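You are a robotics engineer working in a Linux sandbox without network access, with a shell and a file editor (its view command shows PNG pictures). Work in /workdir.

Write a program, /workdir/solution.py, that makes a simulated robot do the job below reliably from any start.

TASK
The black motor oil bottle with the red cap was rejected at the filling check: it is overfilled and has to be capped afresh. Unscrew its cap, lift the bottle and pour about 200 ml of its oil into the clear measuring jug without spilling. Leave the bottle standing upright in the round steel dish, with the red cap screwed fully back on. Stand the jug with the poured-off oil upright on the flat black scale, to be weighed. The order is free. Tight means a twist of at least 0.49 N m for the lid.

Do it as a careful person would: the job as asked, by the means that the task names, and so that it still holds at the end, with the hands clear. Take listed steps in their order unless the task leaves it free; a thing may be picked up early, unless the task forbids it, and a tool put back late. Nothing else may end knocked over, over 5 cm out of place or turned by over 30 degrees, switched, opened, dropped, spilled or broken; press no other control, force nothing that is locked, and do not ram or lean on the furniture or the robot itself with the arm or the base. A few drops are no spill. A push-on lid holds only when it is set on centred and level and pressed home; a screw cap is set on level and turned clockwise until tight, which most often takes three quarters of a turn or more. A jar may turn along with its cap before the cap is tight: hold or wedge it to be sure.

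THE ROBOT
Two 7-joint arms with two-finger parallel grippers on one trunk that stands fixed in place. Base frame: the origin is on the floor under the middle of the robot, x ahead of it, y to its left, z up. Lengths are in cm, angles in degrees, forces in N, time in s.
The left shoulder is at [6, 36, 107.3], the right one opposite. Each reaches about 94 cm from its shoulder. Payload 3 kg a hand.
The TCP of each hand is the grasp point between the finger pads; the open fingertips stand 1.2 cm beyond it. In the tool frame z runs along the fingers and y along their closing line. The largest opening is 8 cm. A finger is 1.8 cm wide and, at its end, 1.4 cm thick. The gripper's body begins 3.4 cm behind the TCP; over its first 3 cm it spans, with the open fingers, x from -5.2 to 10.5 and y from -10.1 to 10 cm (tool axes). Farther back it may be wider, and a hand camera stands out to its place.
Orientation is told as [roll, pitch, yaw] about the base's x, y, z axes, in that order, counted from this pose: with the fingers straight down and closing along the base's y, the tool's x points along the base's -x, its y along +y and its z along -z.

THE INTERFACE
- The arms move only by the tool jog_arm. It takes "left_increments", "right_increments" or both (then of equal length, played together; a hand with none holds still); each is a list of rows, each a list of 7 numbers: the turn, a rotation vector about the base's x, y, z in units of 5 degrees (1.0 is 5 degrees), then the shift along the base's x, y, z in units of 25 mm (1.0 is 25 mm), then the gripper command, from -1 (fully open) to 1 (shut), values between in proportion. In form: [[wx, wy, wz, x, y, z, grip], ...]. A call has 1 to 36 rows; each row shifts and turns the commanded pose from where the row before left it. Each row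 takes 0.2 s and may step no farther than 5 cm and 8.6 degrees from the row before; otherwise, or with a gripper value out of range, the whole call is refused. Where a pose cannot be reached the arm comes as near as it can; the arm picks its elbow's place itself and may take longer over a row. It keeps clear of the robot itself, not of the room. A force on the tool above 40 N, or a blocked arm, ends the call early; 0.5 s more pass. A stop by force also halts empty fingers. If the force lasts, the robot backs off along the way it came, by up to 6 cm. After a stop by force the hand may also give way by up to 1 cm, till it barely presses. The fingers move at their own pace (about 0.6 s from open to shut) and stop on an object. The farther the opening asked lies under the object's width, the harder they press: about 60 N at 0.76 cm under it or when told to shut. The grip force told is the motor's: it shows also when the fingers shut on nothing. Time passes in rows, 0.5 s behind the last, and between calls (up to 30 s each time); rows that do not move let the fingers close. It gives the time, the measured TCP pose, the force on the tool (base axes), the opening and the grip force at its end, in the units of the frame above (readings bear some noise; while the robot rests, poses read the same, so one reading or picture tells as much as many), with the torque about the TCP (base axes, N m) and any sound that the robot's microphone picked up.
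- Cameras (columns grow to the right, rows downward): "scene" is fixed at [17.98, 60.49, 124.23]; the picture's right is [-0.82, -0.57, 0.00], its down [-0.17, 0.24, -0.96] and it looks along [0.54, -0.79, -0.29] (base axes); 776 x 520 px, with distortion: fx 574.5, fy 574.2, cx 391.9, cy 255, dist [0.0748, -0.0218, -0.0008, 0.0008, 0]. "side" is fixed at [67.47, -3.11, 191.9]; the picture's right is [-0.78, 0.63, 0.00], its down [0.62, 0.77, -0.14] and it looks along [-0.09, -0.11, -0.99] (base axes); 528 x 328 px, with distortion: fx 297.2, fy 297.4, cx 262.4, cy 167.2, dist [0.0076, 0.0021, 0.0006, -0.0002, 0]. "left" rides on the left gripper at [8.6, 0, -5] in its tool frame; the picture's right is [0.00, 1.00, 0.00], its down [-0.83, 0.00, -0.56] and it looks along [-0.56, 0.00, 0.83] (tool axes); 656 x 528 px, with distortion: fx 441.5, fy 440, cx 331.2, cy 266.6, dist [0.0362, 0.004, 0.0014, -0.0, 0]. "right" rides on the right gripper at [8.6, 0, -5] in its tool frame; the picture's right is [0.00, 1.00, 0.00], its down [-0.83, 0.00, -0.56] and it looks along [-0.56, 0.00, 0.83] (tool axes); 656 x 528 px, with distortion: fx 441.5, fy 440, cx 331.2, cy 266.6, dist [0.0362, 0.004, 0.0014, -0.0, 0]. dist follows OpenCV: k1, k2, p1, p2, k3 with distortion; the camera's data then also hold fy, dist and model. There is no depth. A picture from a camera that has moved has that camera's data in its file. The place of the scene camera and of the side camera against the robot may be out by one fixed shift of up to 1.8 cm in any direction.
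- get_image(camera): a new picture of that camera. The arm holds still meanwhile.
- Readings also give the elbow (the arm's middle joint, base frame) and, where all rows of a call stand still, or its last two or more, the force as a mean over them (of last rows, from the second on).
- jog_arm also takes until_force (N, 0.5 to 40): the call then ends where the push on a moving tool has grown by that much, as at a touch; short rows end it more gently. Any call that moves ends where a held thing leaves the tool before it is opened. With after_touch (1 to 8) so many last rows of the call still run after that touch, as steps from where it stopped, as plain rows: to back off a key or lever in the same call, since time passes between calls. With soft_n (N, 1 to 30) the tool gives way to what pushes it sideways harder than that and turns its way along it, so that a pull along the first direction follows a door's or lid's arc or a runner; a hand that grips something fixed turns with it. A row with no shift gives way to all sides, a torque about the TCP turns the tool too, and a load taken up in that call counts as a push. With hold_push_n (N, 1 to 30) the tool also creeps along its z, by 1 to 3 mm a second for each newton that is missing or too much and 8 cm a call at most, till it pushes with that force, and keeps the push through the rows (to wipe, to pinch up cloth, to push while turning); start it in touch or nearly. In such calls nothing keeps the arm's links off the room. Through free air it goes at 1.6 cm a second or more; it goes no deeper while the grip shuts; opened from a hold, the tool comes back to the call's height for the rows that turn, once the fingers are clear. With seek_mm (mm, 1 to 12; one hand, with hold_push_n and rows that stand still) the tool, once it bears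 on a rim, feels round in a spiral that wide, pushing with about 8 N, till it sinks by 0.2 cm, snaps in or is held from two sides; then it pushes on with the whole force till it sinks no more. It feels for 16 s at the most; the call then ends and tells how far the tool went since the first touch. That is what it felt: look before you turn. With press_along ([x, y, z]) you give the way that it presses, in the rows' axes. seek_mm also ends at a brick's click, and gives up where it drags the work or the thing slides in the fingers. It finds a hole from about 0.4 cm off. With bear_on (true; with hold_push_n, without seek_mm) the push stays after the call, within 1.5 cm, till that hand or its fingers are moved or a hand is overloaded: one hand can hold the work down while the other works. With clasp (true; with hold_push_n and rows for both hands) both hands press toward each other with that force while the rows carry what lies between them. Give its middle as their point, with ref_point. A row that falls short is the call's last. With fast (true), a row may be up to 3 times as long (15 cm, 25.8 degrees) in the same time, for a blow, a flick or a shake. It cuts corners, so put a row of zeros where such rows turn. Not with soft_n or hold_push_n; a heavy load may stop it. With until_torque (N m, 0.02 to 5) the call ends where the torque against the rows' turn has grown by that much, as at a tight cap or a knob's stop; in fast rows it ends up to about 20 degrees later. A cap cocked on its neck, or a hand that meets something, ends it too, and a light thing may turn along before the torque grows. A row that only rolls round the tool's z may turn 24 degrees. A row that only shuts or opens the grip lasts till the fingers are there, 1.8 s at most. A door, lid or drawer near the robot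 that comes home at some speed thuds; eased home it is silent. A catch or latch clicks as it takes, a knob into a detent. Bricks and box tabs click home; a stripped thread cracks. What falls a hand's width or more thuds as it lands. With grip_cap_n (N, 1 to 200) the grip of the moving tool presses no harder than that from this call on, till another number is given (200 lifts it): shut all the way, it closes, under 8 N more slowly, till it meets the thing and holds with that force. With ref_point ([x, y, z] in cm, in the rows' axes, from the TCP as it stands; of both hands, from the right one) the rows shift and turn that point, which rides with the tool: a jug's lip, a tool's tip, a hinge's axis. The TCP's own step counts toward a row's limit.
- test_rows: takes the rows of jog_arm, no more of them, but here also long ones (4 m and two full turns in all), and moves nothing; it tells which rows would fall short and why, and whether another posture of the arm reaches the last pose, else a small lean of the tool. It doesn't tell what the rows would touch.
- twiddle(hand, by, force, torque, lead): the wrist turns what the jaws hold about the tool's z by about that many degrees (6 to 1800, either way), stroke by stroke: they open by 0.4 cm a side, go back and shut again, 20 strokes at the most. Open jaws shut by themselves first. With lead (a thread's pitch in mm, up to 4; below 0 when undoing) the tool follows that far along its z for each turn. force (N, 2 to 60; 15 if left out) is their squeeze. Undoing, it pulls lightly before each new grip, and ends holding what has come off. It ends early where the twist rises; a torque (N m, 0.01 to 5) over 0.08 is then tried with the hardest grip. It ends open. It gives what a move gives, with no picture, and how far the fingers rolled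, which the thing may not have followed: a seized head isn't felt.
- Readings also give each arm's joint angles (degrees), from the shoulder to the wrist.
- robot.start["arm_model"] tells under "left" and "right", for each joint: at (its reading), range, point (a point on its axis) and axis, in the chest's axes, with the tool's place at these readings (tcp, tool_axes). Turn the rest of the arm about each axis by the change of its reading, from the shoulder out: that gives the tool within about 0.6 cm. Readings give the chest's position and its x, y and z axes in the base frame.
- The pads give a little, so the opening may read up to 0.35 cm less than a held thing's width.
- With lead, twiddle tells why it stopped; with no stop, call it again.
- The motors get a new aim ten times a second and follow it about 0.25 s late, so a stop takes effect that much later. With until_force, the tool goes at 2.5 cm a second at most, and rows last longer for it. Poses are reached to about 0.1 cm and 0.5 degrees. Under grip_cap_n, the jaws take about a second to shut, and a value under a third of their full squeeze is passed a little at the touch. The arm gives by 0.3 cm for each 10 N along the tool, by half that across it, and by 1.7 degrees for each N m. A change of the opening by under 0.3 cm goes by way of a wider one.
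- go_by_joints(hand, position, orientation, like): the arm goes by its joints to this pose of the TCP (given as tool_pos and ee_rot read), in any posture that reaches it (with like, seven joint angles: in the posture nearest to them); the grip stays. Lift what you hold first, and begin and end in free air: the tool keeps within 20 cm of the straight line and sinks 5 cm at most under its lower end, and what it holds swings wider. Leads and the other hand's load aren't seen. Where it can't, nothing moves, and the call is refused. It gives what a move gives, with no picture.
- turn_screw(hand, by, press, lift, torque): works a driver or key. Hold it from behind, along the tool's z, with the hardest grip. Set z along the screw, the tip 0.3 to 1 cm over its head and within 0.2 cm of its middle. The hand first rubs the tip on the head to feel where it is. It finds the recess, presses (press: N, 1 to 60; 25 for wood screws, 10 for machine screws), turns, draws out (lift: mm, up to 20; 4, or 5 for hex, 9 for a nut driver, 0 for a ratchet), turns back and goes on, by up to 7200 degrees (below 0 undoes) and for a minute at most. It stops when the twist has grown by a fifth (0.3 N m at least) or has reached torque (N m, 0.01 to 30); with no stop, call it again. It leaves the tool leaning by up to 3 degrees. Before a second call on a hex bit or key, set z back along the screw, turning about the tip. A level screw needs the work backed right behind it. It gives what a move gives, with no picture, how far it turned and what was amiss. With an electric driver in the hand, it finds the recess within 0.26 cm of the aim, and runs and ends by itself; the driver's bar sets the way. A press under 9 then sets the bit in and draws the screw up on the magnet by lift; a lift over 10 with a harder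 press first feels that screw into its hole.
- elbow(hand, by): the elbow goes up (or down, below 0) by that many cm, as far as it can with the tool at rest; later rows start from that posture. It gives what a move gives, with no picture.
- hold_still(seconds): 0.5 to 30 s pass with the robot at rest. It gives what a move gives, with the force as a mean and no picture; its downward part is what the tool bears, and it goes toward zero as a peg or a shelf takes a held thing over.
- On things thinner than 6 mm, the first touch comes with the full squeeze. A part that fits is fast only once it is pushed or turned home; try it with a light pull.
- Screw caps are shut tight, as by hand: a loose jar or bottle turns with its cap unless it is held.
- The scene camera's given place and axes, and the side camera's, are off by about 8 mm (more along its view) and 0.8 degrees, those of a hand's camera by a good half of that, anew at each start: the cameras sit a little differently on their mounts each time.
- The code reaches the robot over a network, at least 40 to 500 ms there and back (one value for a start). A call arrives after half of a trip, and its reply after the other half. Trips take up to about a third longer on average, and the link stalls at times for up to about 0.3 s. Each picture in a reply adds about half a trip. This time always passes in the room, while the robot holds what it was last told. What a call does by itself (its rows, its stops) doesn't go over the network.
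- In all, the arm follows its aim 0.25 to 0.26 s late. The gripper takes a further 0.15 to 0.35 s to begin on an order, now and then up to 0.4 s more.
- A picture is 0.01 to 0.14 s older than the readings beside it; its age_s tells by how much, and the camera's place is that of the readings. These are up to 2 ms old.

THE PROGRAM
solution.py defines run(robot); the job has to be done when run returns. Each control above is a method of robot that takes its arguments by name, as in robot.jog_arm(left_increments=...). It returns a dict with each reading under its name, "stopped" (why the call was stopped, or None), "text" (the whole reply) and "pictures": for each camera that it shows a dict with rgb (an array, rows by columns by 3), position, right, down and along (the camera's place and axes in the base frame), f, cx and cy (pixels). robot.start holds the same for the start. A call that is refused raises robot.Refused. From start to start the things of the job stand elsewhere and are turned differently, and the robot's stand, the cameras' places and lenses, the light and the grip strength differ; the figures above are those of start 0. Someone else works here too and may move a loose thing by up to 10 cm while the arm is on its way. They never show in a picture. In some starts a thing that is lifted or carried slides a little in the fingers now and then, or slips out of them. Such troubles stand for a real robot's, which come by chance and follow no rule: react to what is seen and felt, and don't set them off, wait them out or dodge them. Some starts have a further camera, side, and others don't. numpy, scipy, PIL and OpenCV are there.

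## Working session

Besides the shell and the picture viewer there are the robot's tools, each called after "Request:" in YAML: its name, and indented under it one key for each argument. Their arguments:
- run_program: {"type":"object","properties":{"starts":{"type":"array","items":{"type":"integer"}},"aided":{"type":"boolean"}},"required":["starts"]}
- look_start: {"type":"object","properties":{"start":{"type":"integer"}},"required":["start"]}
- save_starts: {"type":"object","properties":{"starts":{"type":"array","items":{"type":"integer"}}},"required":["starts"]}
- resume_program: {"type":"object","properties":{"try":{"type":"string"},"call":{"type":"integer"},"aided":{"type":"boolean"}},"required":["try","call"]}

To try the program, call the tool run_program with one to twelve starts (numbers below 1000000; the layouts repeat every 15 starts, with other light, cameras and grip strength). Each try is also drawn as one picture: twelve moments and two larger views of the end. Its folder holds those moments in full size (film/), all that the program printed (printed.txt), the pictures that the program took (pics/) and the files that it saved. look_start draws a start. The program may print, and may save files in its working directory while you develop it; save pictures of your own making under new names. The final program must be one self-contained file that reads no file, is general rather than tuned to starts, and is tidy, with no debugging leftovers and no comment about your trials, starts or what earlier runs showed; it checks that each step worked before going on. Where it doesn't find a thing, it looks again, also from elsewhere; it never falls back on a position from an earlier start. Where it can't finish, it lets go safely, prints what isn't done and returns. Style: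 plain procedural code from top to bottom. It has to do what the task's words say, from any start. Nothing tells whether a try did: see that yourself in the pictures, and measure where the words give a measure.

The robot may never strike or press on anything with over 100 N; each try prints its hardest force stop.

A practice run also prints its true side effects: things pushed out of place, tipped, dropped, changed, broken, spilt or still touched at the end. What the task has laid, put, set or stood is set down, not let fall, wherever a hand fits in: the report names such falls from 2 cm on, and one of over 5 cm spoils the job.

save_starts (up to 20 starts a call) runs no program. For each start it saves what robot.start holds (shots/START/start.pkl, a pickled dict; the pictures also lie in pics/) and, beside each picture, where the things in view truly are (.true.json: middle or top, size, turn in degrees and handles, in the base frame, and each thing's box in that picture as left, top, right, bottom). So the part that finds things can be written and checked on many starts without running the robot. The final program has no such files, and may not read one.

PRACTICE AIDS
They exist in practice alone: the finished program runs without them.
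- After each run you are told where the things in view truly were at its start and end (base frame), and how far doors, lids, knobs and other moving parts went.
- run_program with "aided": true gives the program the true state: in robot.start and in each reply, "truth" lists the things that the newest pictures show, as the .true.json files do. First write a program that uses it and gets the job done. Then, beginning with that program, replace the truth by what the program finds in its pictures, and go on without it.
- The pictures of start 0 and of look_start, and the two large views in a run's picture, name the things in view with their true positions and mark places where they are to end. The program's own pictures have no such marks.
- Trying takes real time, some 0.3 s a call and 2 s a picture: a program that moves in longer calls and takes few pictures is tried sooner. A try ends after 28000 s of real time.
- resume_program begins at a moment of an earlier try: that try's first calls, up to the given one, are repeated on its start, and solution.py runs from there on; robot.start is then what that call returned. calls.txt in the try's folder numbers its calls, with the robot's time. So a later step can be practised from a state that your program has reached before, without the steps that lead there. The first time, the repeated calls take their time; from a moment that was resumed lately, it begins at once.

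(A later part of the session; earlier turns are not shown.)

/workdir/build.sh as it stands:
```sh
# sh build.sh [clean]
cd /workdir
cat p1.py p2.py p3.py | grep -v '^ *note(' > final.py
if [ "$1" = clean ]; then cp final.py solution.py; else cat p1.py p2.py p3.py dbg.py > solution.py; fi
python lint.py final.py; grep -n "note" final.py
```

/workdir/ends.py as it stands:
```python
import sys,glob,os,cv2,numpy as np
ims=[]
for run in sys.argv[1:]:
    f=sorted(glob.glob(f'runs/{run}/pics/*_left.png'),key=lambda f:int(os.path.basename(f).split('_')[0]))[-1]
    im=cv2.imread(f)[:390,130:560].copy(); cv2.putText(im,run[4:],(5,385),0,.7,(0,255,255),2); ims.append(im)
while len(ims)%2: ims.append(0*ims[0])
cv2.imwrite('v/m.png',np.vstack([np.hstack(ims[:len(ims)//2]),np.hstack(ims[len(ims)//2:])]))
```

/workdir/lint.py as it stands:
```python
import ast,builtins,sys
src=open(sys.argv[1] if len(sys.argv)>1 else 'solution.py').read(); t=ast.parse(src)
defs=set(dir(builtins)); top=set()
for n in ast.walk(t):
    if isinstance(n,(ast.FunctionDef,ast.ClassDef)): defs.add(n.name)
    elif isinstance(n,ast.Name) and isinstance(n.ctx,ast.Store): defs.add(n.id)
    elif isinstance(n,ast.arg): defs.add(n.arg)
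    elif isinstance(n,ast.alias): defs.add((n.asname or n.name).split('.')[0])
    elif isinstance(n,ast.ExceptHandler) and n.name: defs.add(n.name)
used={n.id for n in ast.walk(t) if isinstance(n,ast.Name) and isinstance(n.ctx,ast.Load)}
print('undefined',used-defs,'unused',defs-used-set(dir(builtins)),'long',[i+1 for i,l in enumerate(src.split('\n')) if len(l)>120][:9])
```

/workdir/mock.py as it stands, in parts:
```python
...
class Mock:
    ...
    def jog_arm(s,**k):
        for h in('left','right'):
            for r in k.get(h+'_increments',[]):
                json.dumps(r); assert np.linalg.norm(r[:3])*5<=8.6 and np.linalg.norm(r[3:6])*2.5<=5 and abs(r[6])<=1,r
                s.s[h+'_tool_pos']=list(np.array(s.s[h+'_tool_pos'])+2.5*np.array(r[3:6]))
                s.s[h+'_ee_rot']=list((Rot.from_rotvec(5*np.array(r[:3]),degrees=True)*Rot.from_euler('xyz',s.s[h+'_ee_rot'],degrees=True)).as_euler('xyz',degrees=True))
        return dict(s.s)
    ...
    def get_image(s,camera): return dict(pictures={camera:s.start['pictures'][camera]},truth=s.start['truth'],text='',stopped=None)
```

Request:
resume_program:
  try: "019_start62"
  call: 169
  aided: true

```text
start 62: the program ran to its end; ended at 378 s after 40 calls; force stops 0; side effects: oil bottle is still touched; oil bottle/cap is still touched; picture: runs/021_start62/film.png
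truly, at the start (base frame, cm): motor oil bottle middle [72.0, 5.0, 92.9], turned 0.0 degrees; measuring jug middle [70.3, -33.2, 87.2], turned 121.0 degrees; parts dish top [64.7, 30.2, 81.4], turned -154.0 degrees; parts scale pan top [71.8, 5.0, 81.8], turned -90.0 degrees; lid middle [72.0, 5.0, 103.3], turned 0.0 degrees
truly, at the end (base frame, cm): motor oil bottle middle [71.8, 4.4, 93.0], turned 1.0 degrees; measuring jug middle [70.3, -33.2, 87.2], turned 121.0 degrees; parts dish top [64.7, 30.2, 81.4], turned -154.0 degrees; parts scale pan top [71.8, 5.0, 81.8], turned -90.0 degrees; lid middle [71.8, 4.4, 103.4], turned -172.0 degrees; parts scale middle [70.0, 5.0, 80.9], turned -90.0 degrees; parts scale tare button middle [61.4, -0.5, 81.9], slid to -0.0 (shut 0.0, open 0.2); gearbox cover middle [89.7, 3.9, 80.7], turned -86.0 degrees; battery pack latch middle [89.5, 15.0, 83.1], turned to -0.0 degrees (shut 0.0, open 14.0); steel parts dish middle [64.7, 30.2, 82.1], turned -154.0 degrees; battery pack middle [95.0, 15.0, 82.2], turned -90.0 degrees; grease brush middle [93.0, -16.0, 80.8], turned 2.0 degrees; piston middle [97.0, -11.0, 82.3], turned -70.0 degrees; blue rag middle [91.7, 25.8, 80.3], its own corners [[84.4, 31.4, 80.3], [86.4, 18.6, 80.3], [99.0, 20.2, 80.5], [97.1, 33.0, 80.4]], 100% lying open; carburettor float bowl middle [100.0, -3.0, 81.3], turned -78.0 degrees; new spark plug middle [89.0, 34.7, 81.0], turned -82.0 degrees
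truly, parts that move: parts scale tare button slides from 0 (shut) to 2 (open) mm: -0 at the start, -0 to -0 on the way, -0 at the end; battery pack latch turns from 0 (shut) to 14 (open) degrees: -0 at the start, -0 to -0 on the way, -0 at the end; ultrasonic cleaner start button slides from 0 (shut) to 3 (open) mm: -0 at the start, -0 to -0 on the way, -0 at the end
gripped -179.0 -0.01 179.0 0.0
cw -179.4 0.01 179.0 0.0
cw 180.0 0.27 178.0 0.0
cw 179.7 0.34 178.0 0.0
cw 179.2 0.52 178.0 0.0
cw 178.7 0.57 178.0 -1.0
cw 178.2 0.65 178.0 -1.0
ccw 178.3 0.37 178.0 0.0
ccw 179.0 0.17 178.0 0.0
ccw 179.6 -0.11 179.0 0.0
ccw 179.7 -0.43 180.0 1.0
ccw -179.3 -0.51 -180.0 1.0
ccw -178.6 -0.63 -179.0 1.0
ccw -177.2 -0.6 -177.0 1.0
ccw -176.2 -0.56 -176.0 1.0
ccw -175.3 -0.54 -176.0 1.0
ccw -174.2 -0.48 -174.0 1.0
ccw -173.0 -0.42 -173.0 1.0
ccw -172.1 -0.42 -172.0 1.0
```

```bash
cd /workdir; sh build.sh clean
```

```text
undefined set() unused {'run', '_'} long []
359:    """Shuts the hand on a thing and notes how it lies in the hand and where it was taken from."""
934:    """Stands back what the hand carries, or notes where it was lost; then opens and withdraws the hand."""
```

```bash
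cd /workdir; cmp solution.py v/final_020.py && echo "solution.py = final_020"
```

```text
solution.py = final_020
```

Request:
run_program:
  starts: [120,121,122,123]

```text
start 120: the program ran to its end; ended at 771 s after 360 calls; force stops 0; side effects: none; picture: runs/022_start120/film.png
truly, at the start (base frame, cm): motor oil bottle middle [72.0, 0.0, 92.9], turned 0.0 degrees; measuring jug middle [70.4, -39.4, 87.2], turned -102.0 degrees; parts dish top [73.5, 19.6, 81.4], turned 114.0 degrees; parts scale pan top [71.8, 0.0, 81.8], turned -90.0 degrees; lid middle [72.0, 0.0, 103.3], turned 0.0 degrees
truly, at the end (base frame, cm): motor oil bottle middle [73.5, 19.6, 92.5], turned 0.0 degrees; measuring jug middle [72.9, -1.5, 89.0], turned -52.0 degrees; parts dish top [73.5, 19.6, 81.4], turned 114.0 degrees; parts scale pan top [71.8, 0.0, 81.8], turned -90.0 degrees; lid middle [73.5, 19.6, 103.0], turned 159.0 degrees; steel parts dish middle [73.5, 19.6, 82.1], turned 114.0 degrees
truly, parts that move: parts scale tare button slides from 0 (shut) to 2 (open) mm: -0 at the start, -0 to -0 on the way, -0 at the end; battery pack latch turns from 0 (shut) to 14 (open) degrees: -0 at the start, -0 to -0 on the way, -0 at the end
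pour: the bottle has slipped out of the fingers
Done: about 189 ml poured.

start 121: the program ran to its end; ended at 562 s after 285 calls; force stops 0; side effects: none; picture: runs/022_start121/film.png
truly, at the start (base frame, cm): motor oil bottle middle [72.0, 10.0, 92.9], turned 0.0 degrees; measuring jug middle [64.7, -36.0, 87.2], turned 72.0 degrees; parts dish top [65.7, 30.5, 81.4], turned 175.0 degrees; parts scale pan top [71.8, 10.0, 81.8], turned -90.0 degrees; lid middle [72.0, 10.0, 103.3], turned 0.0 degrees; parts scale tare button middle [61.4, 4.5, 81.9], slid to -0.0 (shut 0.0, open 0.2); steel parts dish middle [65.7, 30.5, 82.1], turned 175.0 degrees; parts scale middle [70.0, 10.0, 80.9], turned -90.0 degrees
truly, at the end (base frame, cm): motor oil bottle middle [65.5, 30.5, 92.5], turned 0.0 degrees; measuring jug middle [71.0, 10.8, 89.0], turned 126.0 degrees; parts dish top [65.7, 30.5, 81.4], turned 175.0 degrees; parts scale pan top [71.8, 10.0, 81.8], turned -90.0 degrees; lid middle [65.5, 30.5, 103.0], turned -177.0 degrees; steel parts dish middle [65.7, 30.5, 82.1], turned 175.0 degrees
truly, parts that move: parts scale tare button slides from 0 (shut) to 2 (open) mm: -0 at the start, -0 to -0 on the way, -0 at the end; crankshaft turns from 0 (shut) to 360 (open) degrees: 0 at the start, 0 to 0 on the way, 0 at the end; engine spark plug turns from 0 (shut) to 360 (open) degrees: 0 at the start, 0 to 0 on the way, 0 at the end; battery pack latch turns from 0 (shut) to 14 (open) degrees: -0 at the start, -0 to -0 on the way, -0 at the end; centre stand turns from 85 (shut) to 0 (open) degrees: -0 at the start, -0 to -0 on the way, -0 at the end
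Done: about 191 ml poured.

start 122: the program ran to its end; ended at 550 s after 283 calls; force stops 0; side effects: none; picture: runs/022_start122/film.png
truly, at the start (base frame, cm): motor oil bottle middle [72.0, 5.0, 92.9], turned 0.0 degrees; measuring jug middle [70.3, -33.1, 87.2], turned 121.0 degrees; parts dish top [64.7, 30.2, 81.4], turned -154.0 degrees; parts scale pan top [71.8, 5.0, 81.8], turned -90.0 degrees; lid middle [72.0, 5.0, 103.3], turned 0.0 degrees; steel parts dish middle [64.7, 30.2, 82.1], turned -154.0 degrees; parts scale tare button middle [61.4, -0.5, 81.9], slid to -0.0 (shut 0.0, open 0.2); parts scale middle [70.0, 5.0, 80.9], turned -90.0 degrees
truly, at the end (base frame, cm): motor oil bottle middle [64.5, 30.3, 92.5], turned 0.0 degrees; measuring jug middle [70.6, 5.6, 89.0], turned 146.0 degrees; parts dish top [64.7, 30.2, 81.4], turned -154.0 degrees; parts scale pan top [71.8, 5.0, 81.8], turned -90.0 degrees; lid middle [64.5, 30.3, 103.0], turned 178.0 degrees; steel parts dish middle [64.7, 30.2, 82.1], turned -154.0 degrees
truly, parts that move: parts scale tare button slides from 0 (shut) to 2 (open) mm: -0 at the start, -0 to -0 on the way, -0 at the end; battery pack latch turns from 0 (shut) to 14 (open) degrees: -0 at the start, -0 to -0 on the way, -0 at the end; centre stand turns from 85 (shut) to 0 (open) degrees: -0 at the start, -0 to -0 on the way, -0 at the end
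Done: about 185 ml poured.

start 123: the program ran to its end; ended at 553 s after 282 calls; force stops 0; side effects: none; picture: runs/022_start123/film.png
truly, at the start (base frame, cm): motor oil bottle middle [72.0, 5.0, 92.9], turned 0.0 degrees; measuring jug middle [73.1, -17.8, 87.2], turned -63.0 degrees; parts dish top [64.8, 34.4, 81.4], turned -119.0 degrees; parts scale pan top [71.8, 5.0, 81.8], turned -90.0 degrees; lid middle [72.0, 5.0, 103.3], turned 0.0 degrees; parts scale tare button middle [61.4, -0.5, 81.9], slid to -0.0 (shut 0.0, open 0.2); steel parts dish middle [64.8, 34.4, 82.1], turned -119.0 degrees; parts scale middle [70.0, 5.0, 80.9], turned -90.0 degrees
truly, at the end (base frame, cm): motor oil bottle middle [65.2, 34.3, 92.5], turned 0.0 degrees; measuring jug middle [72.9, 4.0, 89.0], turned -33.0 degrees; parts scale pan top [71.8, 5.0, 81.8], turned -90.0 degrees; lid middle [65.2, 34.3, 103.0], turned 178.0 degrees; steel parts dish middle [64.8, 34.4, 82.1], turned -119.0 degrees
truly, parts that move: parts scale tare button slides from 0 (shut) to 2 (open) mm: -0 at the start, -0 to -0 on the way, -0 at the end; engine spark plug turns from 0 (shut) to 360 (open) degrees: 0 at the start, 0 to 0 on the way, 0 at the end; battery pack latch turns from 0 (shut) to 14 (open) degrees: -0 at the start, -0 to -0 on the way, -0 at the end; vice jaw slides from 0 (shut) to 60 (open) mm: 36 at the start, 36 to 36 on the way, 36 at the end; vice handle turns from 0 (shut) to 5400 (open) degrees: 3240 at the start, 3240 to 3240 on the way, 3240 at the end
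Done: about 197 ml poured.
```

```bash
cd /workdir; python ends.py 022_start120 022_start121 022_start122 022_start123
```

```text
(no output)
```

View /workdir/v/m.png

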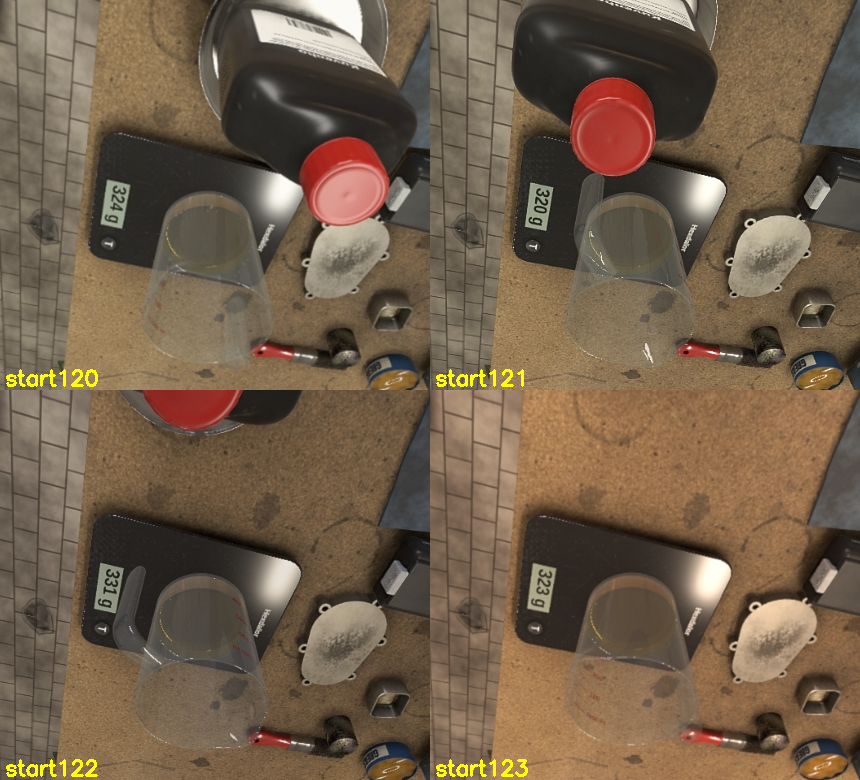

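View /workdir/runs/022_start120/film.png

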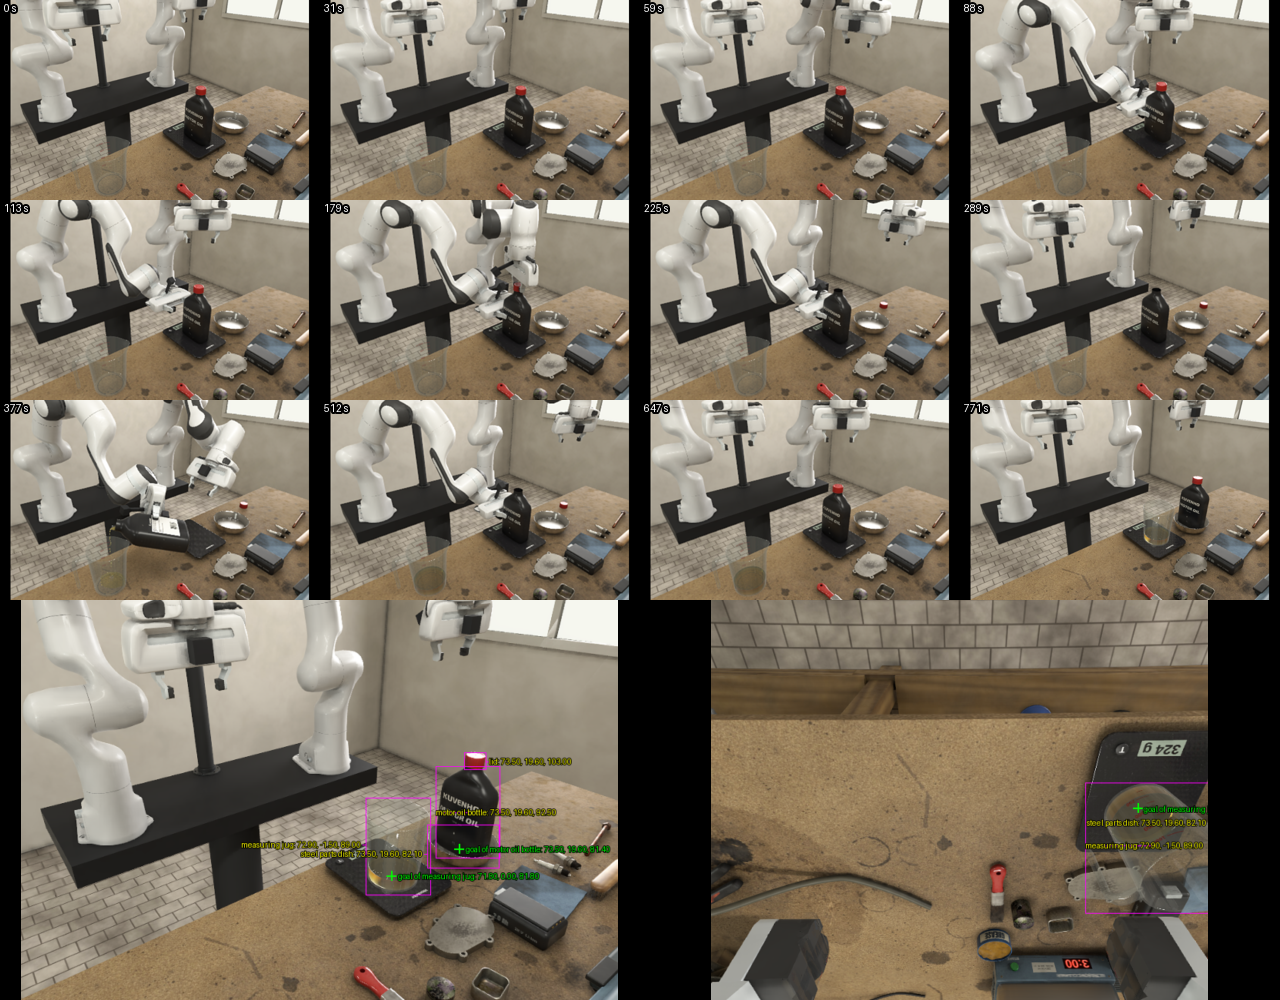

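Request:
run_program:
  starts: [124,125,126,127]

```text
start 124: the program ran to its end; ended at 602 s after 312 calls; force stops 0; side effects: none; picture: runs/023_start124/film.png
truly, at the start (base frame, cm): motor oil bottle middle [77.0, 0.0, 92.9], turned 0.0 degrees; measuring jug middle [72.0, -21.2, 87.2], turned -102.0 degrees; parts dish top [74.9, 31.8, 81.4], turned 172.0 degrees; parts scale pan top [76.8, 0.0, 81.8], turned -90.0 degrees; lid middle [77.0, 0.0, 103.3], turned 0.0 degrees
truly, at the end (base frame, cm): motor oil bottle middle [74.8, 32.0, 92.5], turned 0.0 degrees; measuring jug middle [77.8, -1.4, 89.0], turned -51.0 degrees; parts dish top [74.9, 31.8, 81.4], turned 172.0 degrees; parts scale pan top [76.8, 0.0, 81.8], turned -90.0 degrees; lid middle [74.8, 32.0, 103.0], turned -18.0 degrees; steel parts dish middle [74.9, 31.8, 82.1], turned 172.0 degrees
truly, parts that move: parts scale tare button slides from 0 (shut) to 2 (open) mm: -0 at the start, -0 to -0 on the way, -0 at the end; battery pack latch turns from 0 (shut) to 14 (open) degrees: -0 at the start, -0 to -0 on the way, -0 at the end
Done: about 200 ml poured.

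start 125: the program ran to its end; ended at 573 s after 283 calls; force stops 0; side effects: none; picture: runs/023_start125/film.png
truly, at the start (base frame, cm): motor oil bottle middle [72.0, 5.0, 92.9], turned 0.0 degrees; measuring jug middle [72.0, -28.8, 87.2], turned 110.0 degrees; parts dish top [65.5, 46.4, 81.4], turned -78.0 degrees; parts scale pan top [71.8, 5.0, 81.8], turned -90.0 degrees; lid middle [72.0, 5.0, 103.3], turned 0.0 degrees; parts scale middle [70.0, 5.0, 80.9], turned -90.0 degrees
truly, at the end (base frame, cm): motor oil bottle middle [65.9, 46.5, 92.5], turned 0.0 degrees; measuring jug middle [70.4, 5.7, 89.0], turned 149.0 degrees; parts dish top [65.5, 46.4, 81.4], turned -78.0 degrees; parts scale pan top [71.8, 5.0, 81.8], turned -90.0 degrees; lid middle [65.9, 46.5, 103.0], turned 179.0 degrees; steel parts dish middle [65.5, 46.4, 82.1], turned -78.0 degrees
truly, parts that move: crankshaft turns from 0 (shut) to 360 (open) degrees: 0 at the start, 0 to 0 on the way, 0 at the end; engine spark plug turns from 0 (shut) to 360 (open) degrees: 0 at the start, 0 to 0 on the way, 0 at the end; parts scale tare button slides from 0 (shut) to 2 (open) mm: -0 at the start, -0 to -0 on the way, -0 at the end; battery pack latch turns from 0 (shut) to 14 (open) degrees: -0 at the start, -0 to -0 on the way, -0 at the end
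Done: about 196 ml poured.

start 126: the program ran to its end; ended at 754 s after 334 calls; force stops 0; side effects: none; picture: runs/023_start126/film.png
truly, at the start (base frame, cm): motor oil bottle middle [77.0, 5.0, 92.9], turned 0.0 degrees; measuring jug middle [72.4, -25.2, 87.2], turned 86.0 degrees; parts dish top [76.9, 24.3, 81.4], turned 90.0 degrees; parts scale pan top [76.8, 5.0, 81.8], turned -90.0 degrees; lid middle [77.0, 5.0, 103.3], turned 0.0 degrees
truly, at the end (base frame, cm): motor oil bottle middle [76.5, 24.3, 92.5], turned 0.0 degrees; measuring jug middle [75.8, 5.9, 89.0], turned 145.0 degrees; parts dish top [76.9, 24.3, 81.4], turned 90.0 degrees; parts scale pan top [76.8, 5.0, 81.8], turned -90.0 degrees; lid middle [76.5, 24.3, 103.0], turned 166.0 degrees
truly, parts that move: parts scale tare button slides from 0 (shut) to 2 (open) mm: -0 at the start, -0 to -0 on the way, -0 at the end; battery pack latch turns from 0 (shut) to 14 (open) degrees: -0 at the start, -0 to -0 on the way, -0 at the end
Done: about 202 ml poured.

start 127: the program ran to its end; ended at 659 s after 314 calls; force stops 0; side effects: none; picture: runs/023_start127/film.png
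truly, at the start (base frame, cm): motor oil bottle middle [77.0, 0.0, 92.9], turned 0.0 degrees; measuring jug middle [74.7, -49.5, 87.2], turned -124.0 degrees; parts dish top [74.3, 20.5, 81.4], turned -109.0 degrees; parts scale pan top [76.8, 0.0, 81.8], turned -90.0 degrees; lid middle [77.0, 0.0, 103.3], turned 0.0 degrees; steel parts dish middle [74.3, 20.5, 82.1], turned -109.0 degrees
truly, at the end (base frame, cm): motor oil bottle middle [74.2, 20.5, 92.5], turned -1.0 degrees; measuring jug middle [77.4, -1.1, 89.0], turned -70.0 degrees; parts dish top [74.3, 20.5, 81.4], turned -109.0 degrees; parts scale pan top [76.8, 0.0, 81.8], turned -90.0 degrees; lid middle [74.2, 20.6, 103.0], turned 151.0 degrees; steel parts dish middle [74.3, 20.5, 82.1], turned -109.0 degrees
truly, parts that move: parts scale tare button slides from 0 (shut) to 2 (open) mm: -0 at the start, -0 to -0 on the way, -0 at the end; crankshaft turns from 0 (shut) to 360 (open) degrees: 0 at the start, 0 to 0 on the way, 0 at the end; battery pack latch turns from 0 (shut) to 14 (open) degrees: -0 at the start, -0 to -0 on the way, -0 at the end; rear axle turns from 0 (shut) to 360 (open) degrees: 0 at the start, 0 to 0 on the way, 0 at the end; engine spark plug turns from 0 (shut) to 360 (open) degrees: 0 at the start, 0 to 0 on the way, 0 at the end; centre stand turns from 85 (shut) to 0 (open) degrees: -0 at the start, -0 to -0 on the way, -0 at the end
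Done: about 185 ml poured.
```

```bash
cd /workdir; python ends.py 023_start124 023_start125 023_start126 023_start127
```

```text
(no output)
```

View /workdir/v/m.png

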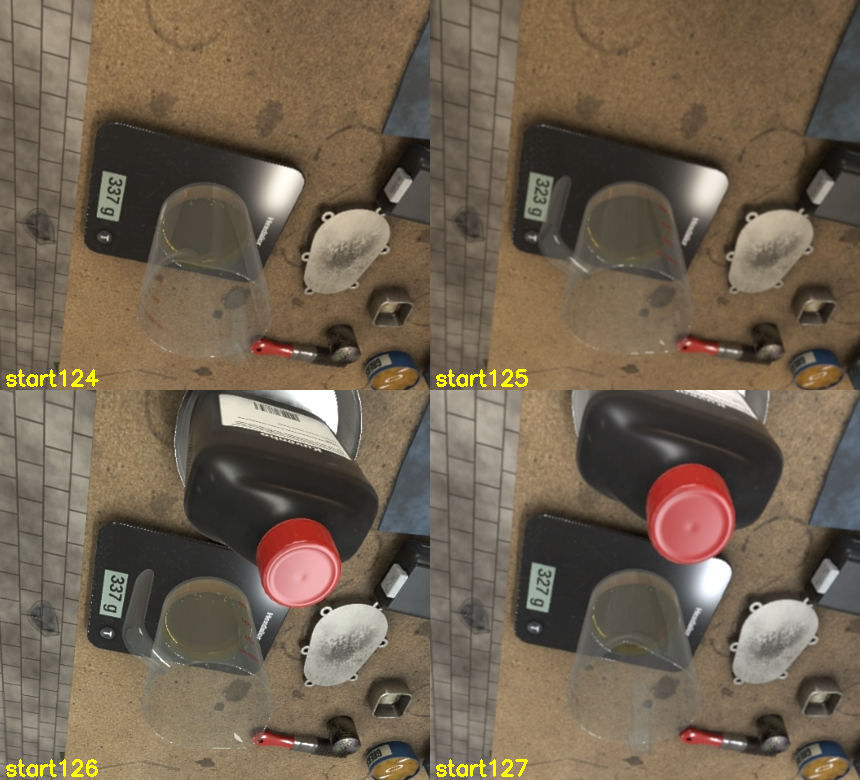

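Request:
run_program:
  starts: [128,129,130]

```text
start 128: the program ran to its end; ended at 1293 s after 684 calls; force stops 1, the hardest at 40 N; side effects: none; picture: runs/024_start128/film.png
truly, at the start (base frame, cm): motor oil bottle middle [72.0, 0.0, 92.9], turned 0.0 degrees; measuring jug middle [67.9, -28.1, 87.2], turned 95.0 degrees; parts dish top [67.6, 22.2, 81.4], turned 69.0 degrees; parts scale pan top [71.8, 0.0, 81.8], turned -90.0 degrees; lid middle [72.0, 0.0, 103.3], turned 0.0 degrees; steel parts dish middle [67.6, 22.2, 82.1], turned 69.0 degrees
truly, at the end (base frame, cm): motor oil bottle middle [67.6, 22.4, 92.5], turned -1.0 degrees; measuring jug middle [70.6, 0.4, 89.0], turned 149.0 degrees; parts dish top [67.6, 22.2, 81.4], turned 69.0 degrees; parts scale pan top [71.8, 0.0, 81.8], turned -90.0 degrees; lid middle [67.6, 22.4, 103.0], turned -134.0 degrees; steel parts dish middle [67.6, 22.2, 82.1], turned 69.0 degrees
truly, parts that move: parts scale tare button slides from 0 (shut) to 2 (open) mm: -0 at the start, -0 to -0 on the way, -0 at the end; battery pack latch turns from 0 (shut) to 14 (open) degrees: -0 at the start, -0 to -0 on the way, -0 at the end; spark plug tester button slides from 0 (shut) to 3 (open) mm: -0 at the start, -0 to -0 on the way, -0 at the end; contact arm of the spark plug tester turns from 0 (shut) to 108 (open) degrees: 108 at the start, 108 to 108 on the way, 108 at the end; vice jaw slides from 0 (shut) to 60 (open) mm: 36 at the start, 36 to 36 on the way, 36 at the end
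open_bottle: the cap has clung to a finger
recap: the cap has slipped out of the fingers
recap: the cap has slipped out of the fingers
jug_to_scale: the jug has not come down on the scale
Done: about 200 ml poured.

start 129: the program ran to its end; ended at 579 s after 289 calls; force stops 0; side effects: none; picture: runs/024_start129/film.png
truly, at the start (base frame, cm): motor oil bottle middle [67.0, 5.0, 92.9], turned 0.0 degrees; measuring jug middle [60.5, -43.6, 87.2], turned -11.0 degrees; parts dish top [64.0, 32.2, 81.4], turned -88.0 degrees; parts scale pan top [66.8, 5.0, 81.8], turned -90.0 degrees; lid middle [67.0, 5.0, 103.3], turned 0.0 degrees
truly, at the end (base frame, cm): motor oil bottle middle [64.1, 32.5, 92.5], turned -2.0 degrees; measuring jug middle [67.0, 6.1, 89.0], turned 81.0 degrees; parts dish top [64.0, 32.2, 81.4], turned -88.0 degrees; parts scale pan top [66.8, 5.0, 81.8], turned -90.0 degrees; lid middle [64.1, 32.5, 103.0], turned 161.0 degrees; steel parts dish middle [64.0, 32.2, 82.1], turned -88.0 degrees
truly, parts that move: crankshaft turns from 0 (shut) to 360 (open) degrees: 0 at the start, 0 to 0 on the way, 0 at the end; battery pack latch turns from 0 (shut) to 14 (open) degrees: -0 at the start, -0 to -0 on the way, -0 at the end; parts scale tare button slides from 0 (shut) to 2 (open) mm: -0 at the start, -0 to -0 on the way, -0 at the end; centre stand turns from 85 (shut) to 0 (open) degrees: -0 at the start, -0 to -0 on the way, -0 at the end
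Done: about 206 ml poured.

start 130: the program ran to its end; ended at 603 s after 284 calls; force stops 0; side effects: none; picture: runs/024_start130/film.png
truly, at the start (base frame, cm): motor oil bottle middle [72.0, 5.0, 92.9], turned 0.0 degrees; measuring jug middle [68.9, -33.9, 87.2], turned -2.0 degrees; parts dish top [72.3, 24.0, 81.4], turned -102.0 degrees; parts scale pan top [71.8, 5.0, 81.8], turned -90.0 degrees; lid middle [72.0, 5.0, 103.3], turned 0.0 degrees; parts scale tare button middle [61.4, -0.5, 81.9], slid to -0.0 (shut 0.0, open 0.2)
truly, at the end (base frame, cm): motor oil bottle middle [71.9, 24.0, 92.5], turned 0.0 degrees; measuring jug middle [71.8, 6.1, 89.0], turned 85.0 degrees; parts dish top [72.3, 24.0, 81.4], turned -102.0 degrees; parts scale pan top [71.8, 5.0, 81.8], turned -90.0 degrees; lid middle [71.9, 24.0, 103.0], turned 162.0 degrees; steel parts dish middle [72.3, 24.0, 82.1], turned -102.0 degrees
truly, parts that move: parts scale tare button slides from 0 (shut) to 2 (open) mm: -0 at the start, -0 to -0 on the way, -0 at the end; crankshaft turns from 0 (shut) to 360 (open) degrees: 0 at the start, 0 to 0 on the way, 0 at the end; engine spark plug turns from 0 (shut) to 360 (open) degrees: 0 at the start, 0 to 0 on the way, 0 at the end; battery pack latch turns from 0 (shut) to 14 (open) degrees: -0 at the start, -0 to -0 on the way, -0 at the end
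Done: about 193 ml poured.
```

```bash
cd /workdir; python ends.py 024_start128 024_start129 024_start130 019_start62; cp v/m.png v/m2.png; ls runs/024_start128; ls runs/024_start128/film; cat runs/024_start128/printed.txt; grep -v "jog_arm$\|hold_still$\|get_image$" runs/024_start128/calls.txt | head -30; ls runs/024_start128/pics/*.png | wc -l
```

```text
calls.txt
film
film.png
pics
printed.txt
solution.py
00_0s.png
01_39s.png
02_82s.png
03_120s.png
04_214s.png
05_322s.png
06_418s.png
07_580s.png
08_801s.png
09_986s.png
10_1155s.png
11_1293s.png
open_bottle: the cap has clung to a finger
recap: the cap has slipped out of the fingers
recap: the cap has slipped out of the fingers
jug_to_scale: the jug has not come down on the scale
Done: about 200 ml poured.
38 64.7 s go_by_joints
89 167.7 s twiddle
127 254.7 s go_by_joints
135 268.3 s go_by_joints
313 642.1 s go_by_joints
321 655.7 s go_by_joints
387 780.7 s go_by_joints
395 794.3 s go_by_joints
558 1090.6 s go_by_joints
102
```

View /workdir/v/m2.png

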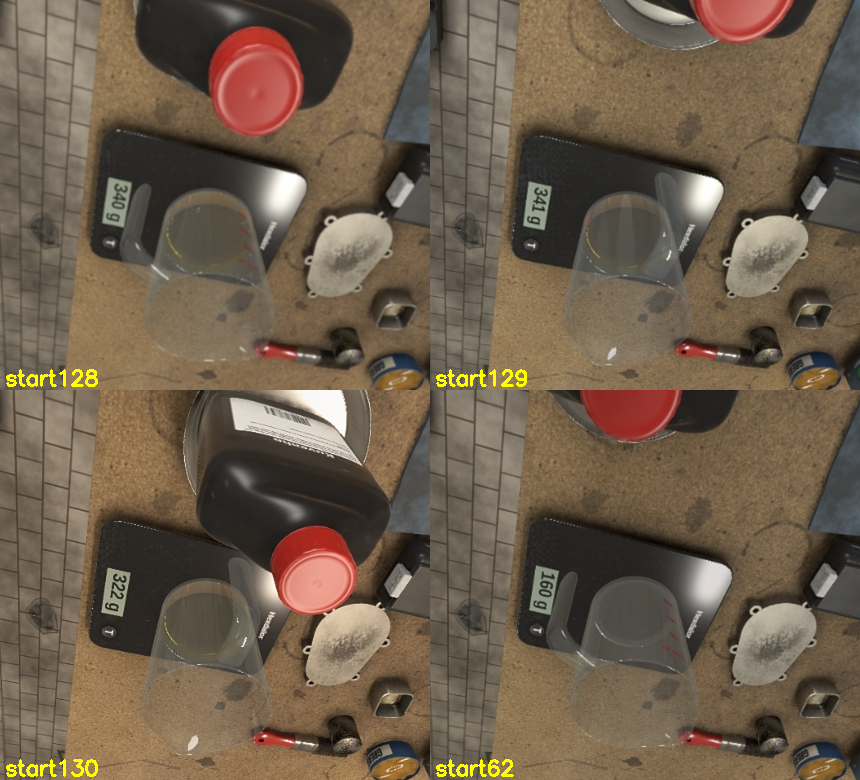

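View /workdir/runs/024_start128/film.png

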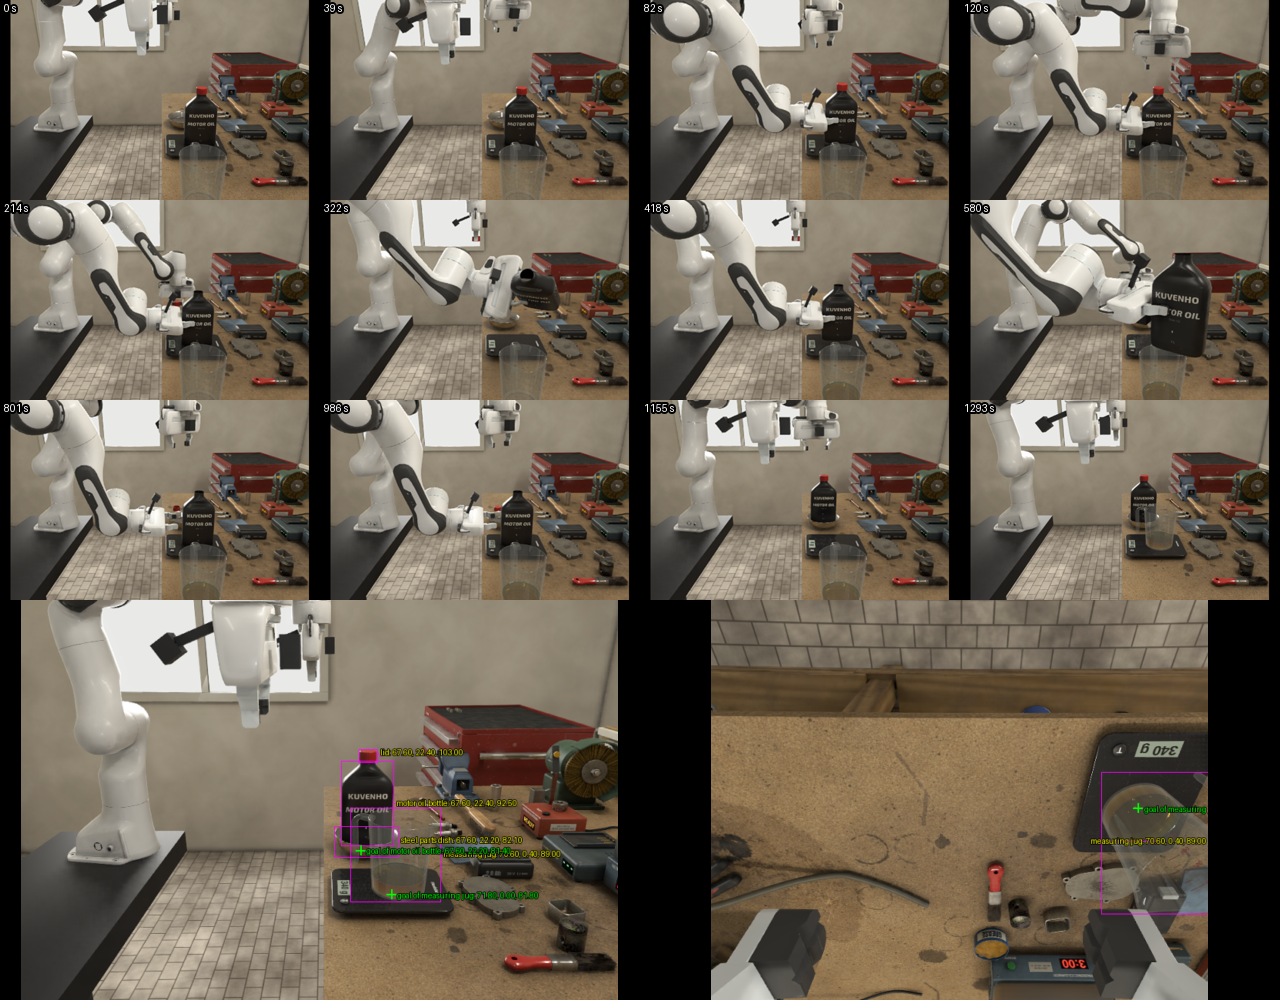

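```bash
cd /workdir; python - <<'EOF'
import glob,os,cv2,numpy as np,json
fs=sorted(glob.glob('runs/024_start128/pics/*_left.png'),key=lambda f:int(os.path.basename(f).split('_')[0]))
calls=[l.split() for l in open('runs/024_start128/calls.txt')]; G=[c for c in calls if c[-1]=='get_image']
allp=[f for f in sorted(glob.glob('runs/024_start128/pics/*.png'),key=lambda f:int(os.path.basename(f).split('_')[0])) if int(os.path.basename(f).split('_')[0])>0]
print(len(G),len(allp))
ims=[]
for f,c in zip(allp,G):
    if 'left' in f and 255<float(c[1])<1030:
        im=cv2.resize(cv2.imread(f),(205,165),interpolation=cv2.INTER_AREA); cv2.putText(im,f'{c[0]} t{float(c[1]):.0f}',(3,14),0,.45,(0,255,255),1); ims.append(im)
print(len(ims))
while len(ims)%8: ims.append(0*ims[0])
cv2.imwrite('v/m.png',np.vstack([np.hstack(ims[i:i+8]) for i in range(0,len(ims),8)]))
EOF
awk '$1>=89 && $1<=127 {printf "%s:%s:%s ", $1,$2,substr($4,1,4)}' runs/024_start128/calls.txt
```

```text
98 98
59
89:167.7:twid 90:169.6:jog_ 91:177.5:jog_ 92:182.4:jog_ 93:190.3:jog_ 94:193.4:jog_ 95:197.2:jog_ 96:198.4:hold 97:199.7:jog_ 98:200.9:jog_ 99:203.6:hold 100:204.7:jog_ 101:206.6:jog_ 102:207.7:jog_ 103:209.2:jog_ 104:210.4:hold 105:211.3:jog_ 106:214.0:jog_ 107:217.5:jog_ 108:218.7:hold 109:220.0:jog_ 110:221.3:jog_ 111:223.9:hold 112:225.2:jog_ 113:227.1:jog_ 114:228.2:jog_ 115:231.5:jog_ 116:234.6:jog_ 117:235.5:jog_ 118:236.7:hold 119:238.0:jog_ 120:239.3:jog_ 121:242.0:hold 122:243.3:jog_ 123:245.2:jog_ 124:246.4:jog_ 125:247.9:jog_ 126:251.0:jog_ 127:254.7:go_b 
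```

View /workdir/v/m.png

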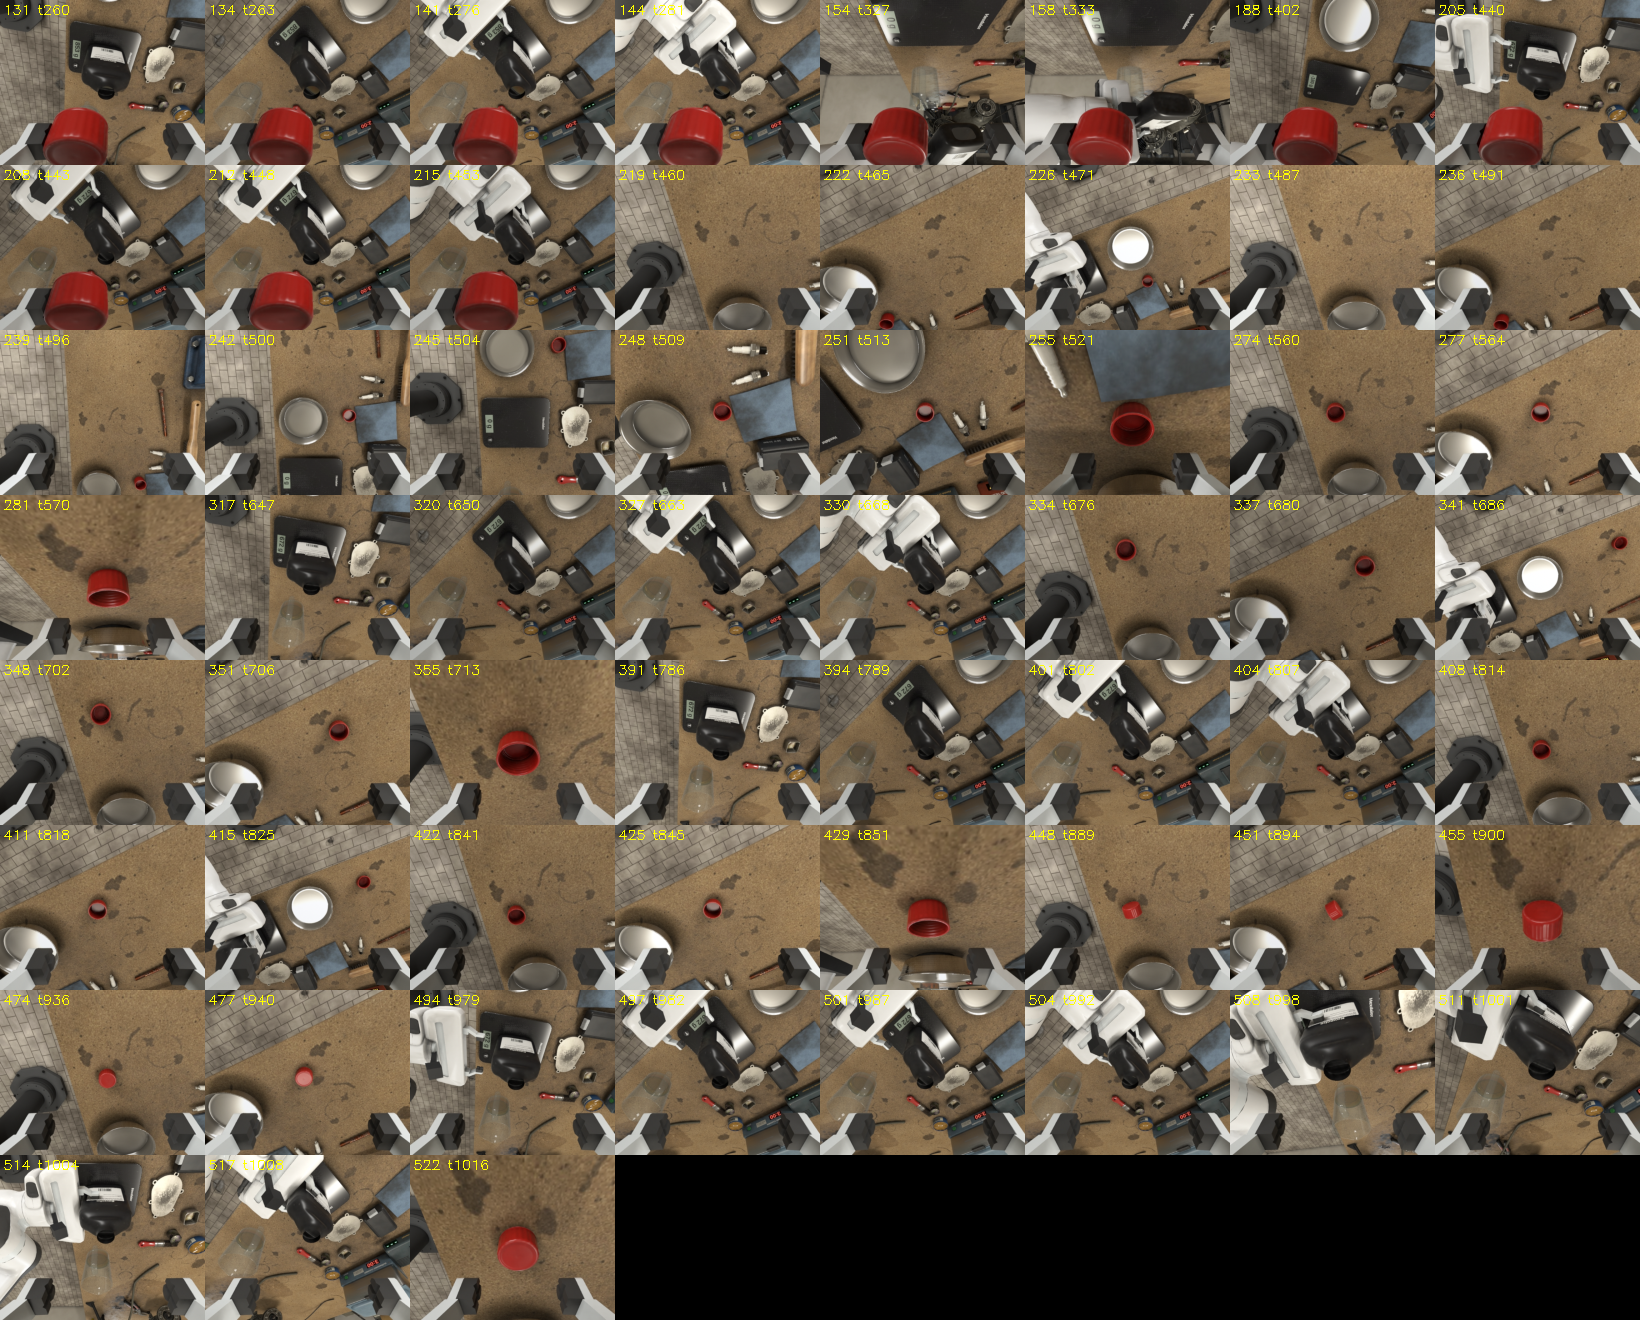

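```bash
cd /workdir
cat > e9.py <<'EOF'
import numpy as np
def run(robot):
    g = [1.0]
    def show(tag, r):
        T = {t["name"]: t for t in r.get("truth") or []}; l = T.get("lid", {})
        print(tag, r["left_tool_pos"], r["left_opening"], r["left_grasp_force"], r["left_contact_force"], "lid", l.get("centre"), l.get("tilt"), (r["stopped"] or "")[:40])
    def go(tag, z=0, n=1, opening=None, **k):
        if opening is not None: g[0] = 1 - opening / 4
        r = robot.jog_arm(left_increments=[[0, 0, 0, 0, 0, z / 2.5, g[0]]] * n, **k); show(tag, r); return r
    robot.get_image(camera="left")
    go("held")
    go("open1", opening=4.45); go("open2", opening=5.25); go("open3", opening=6.85)
    go("down", z=-0.1, n=5, until_force=15)
    go("up", z=0.5, n=6); robot.get_image(camera="left"); go("still")
EOF
cp e9.py solution.py
```

```text
(no output)
```

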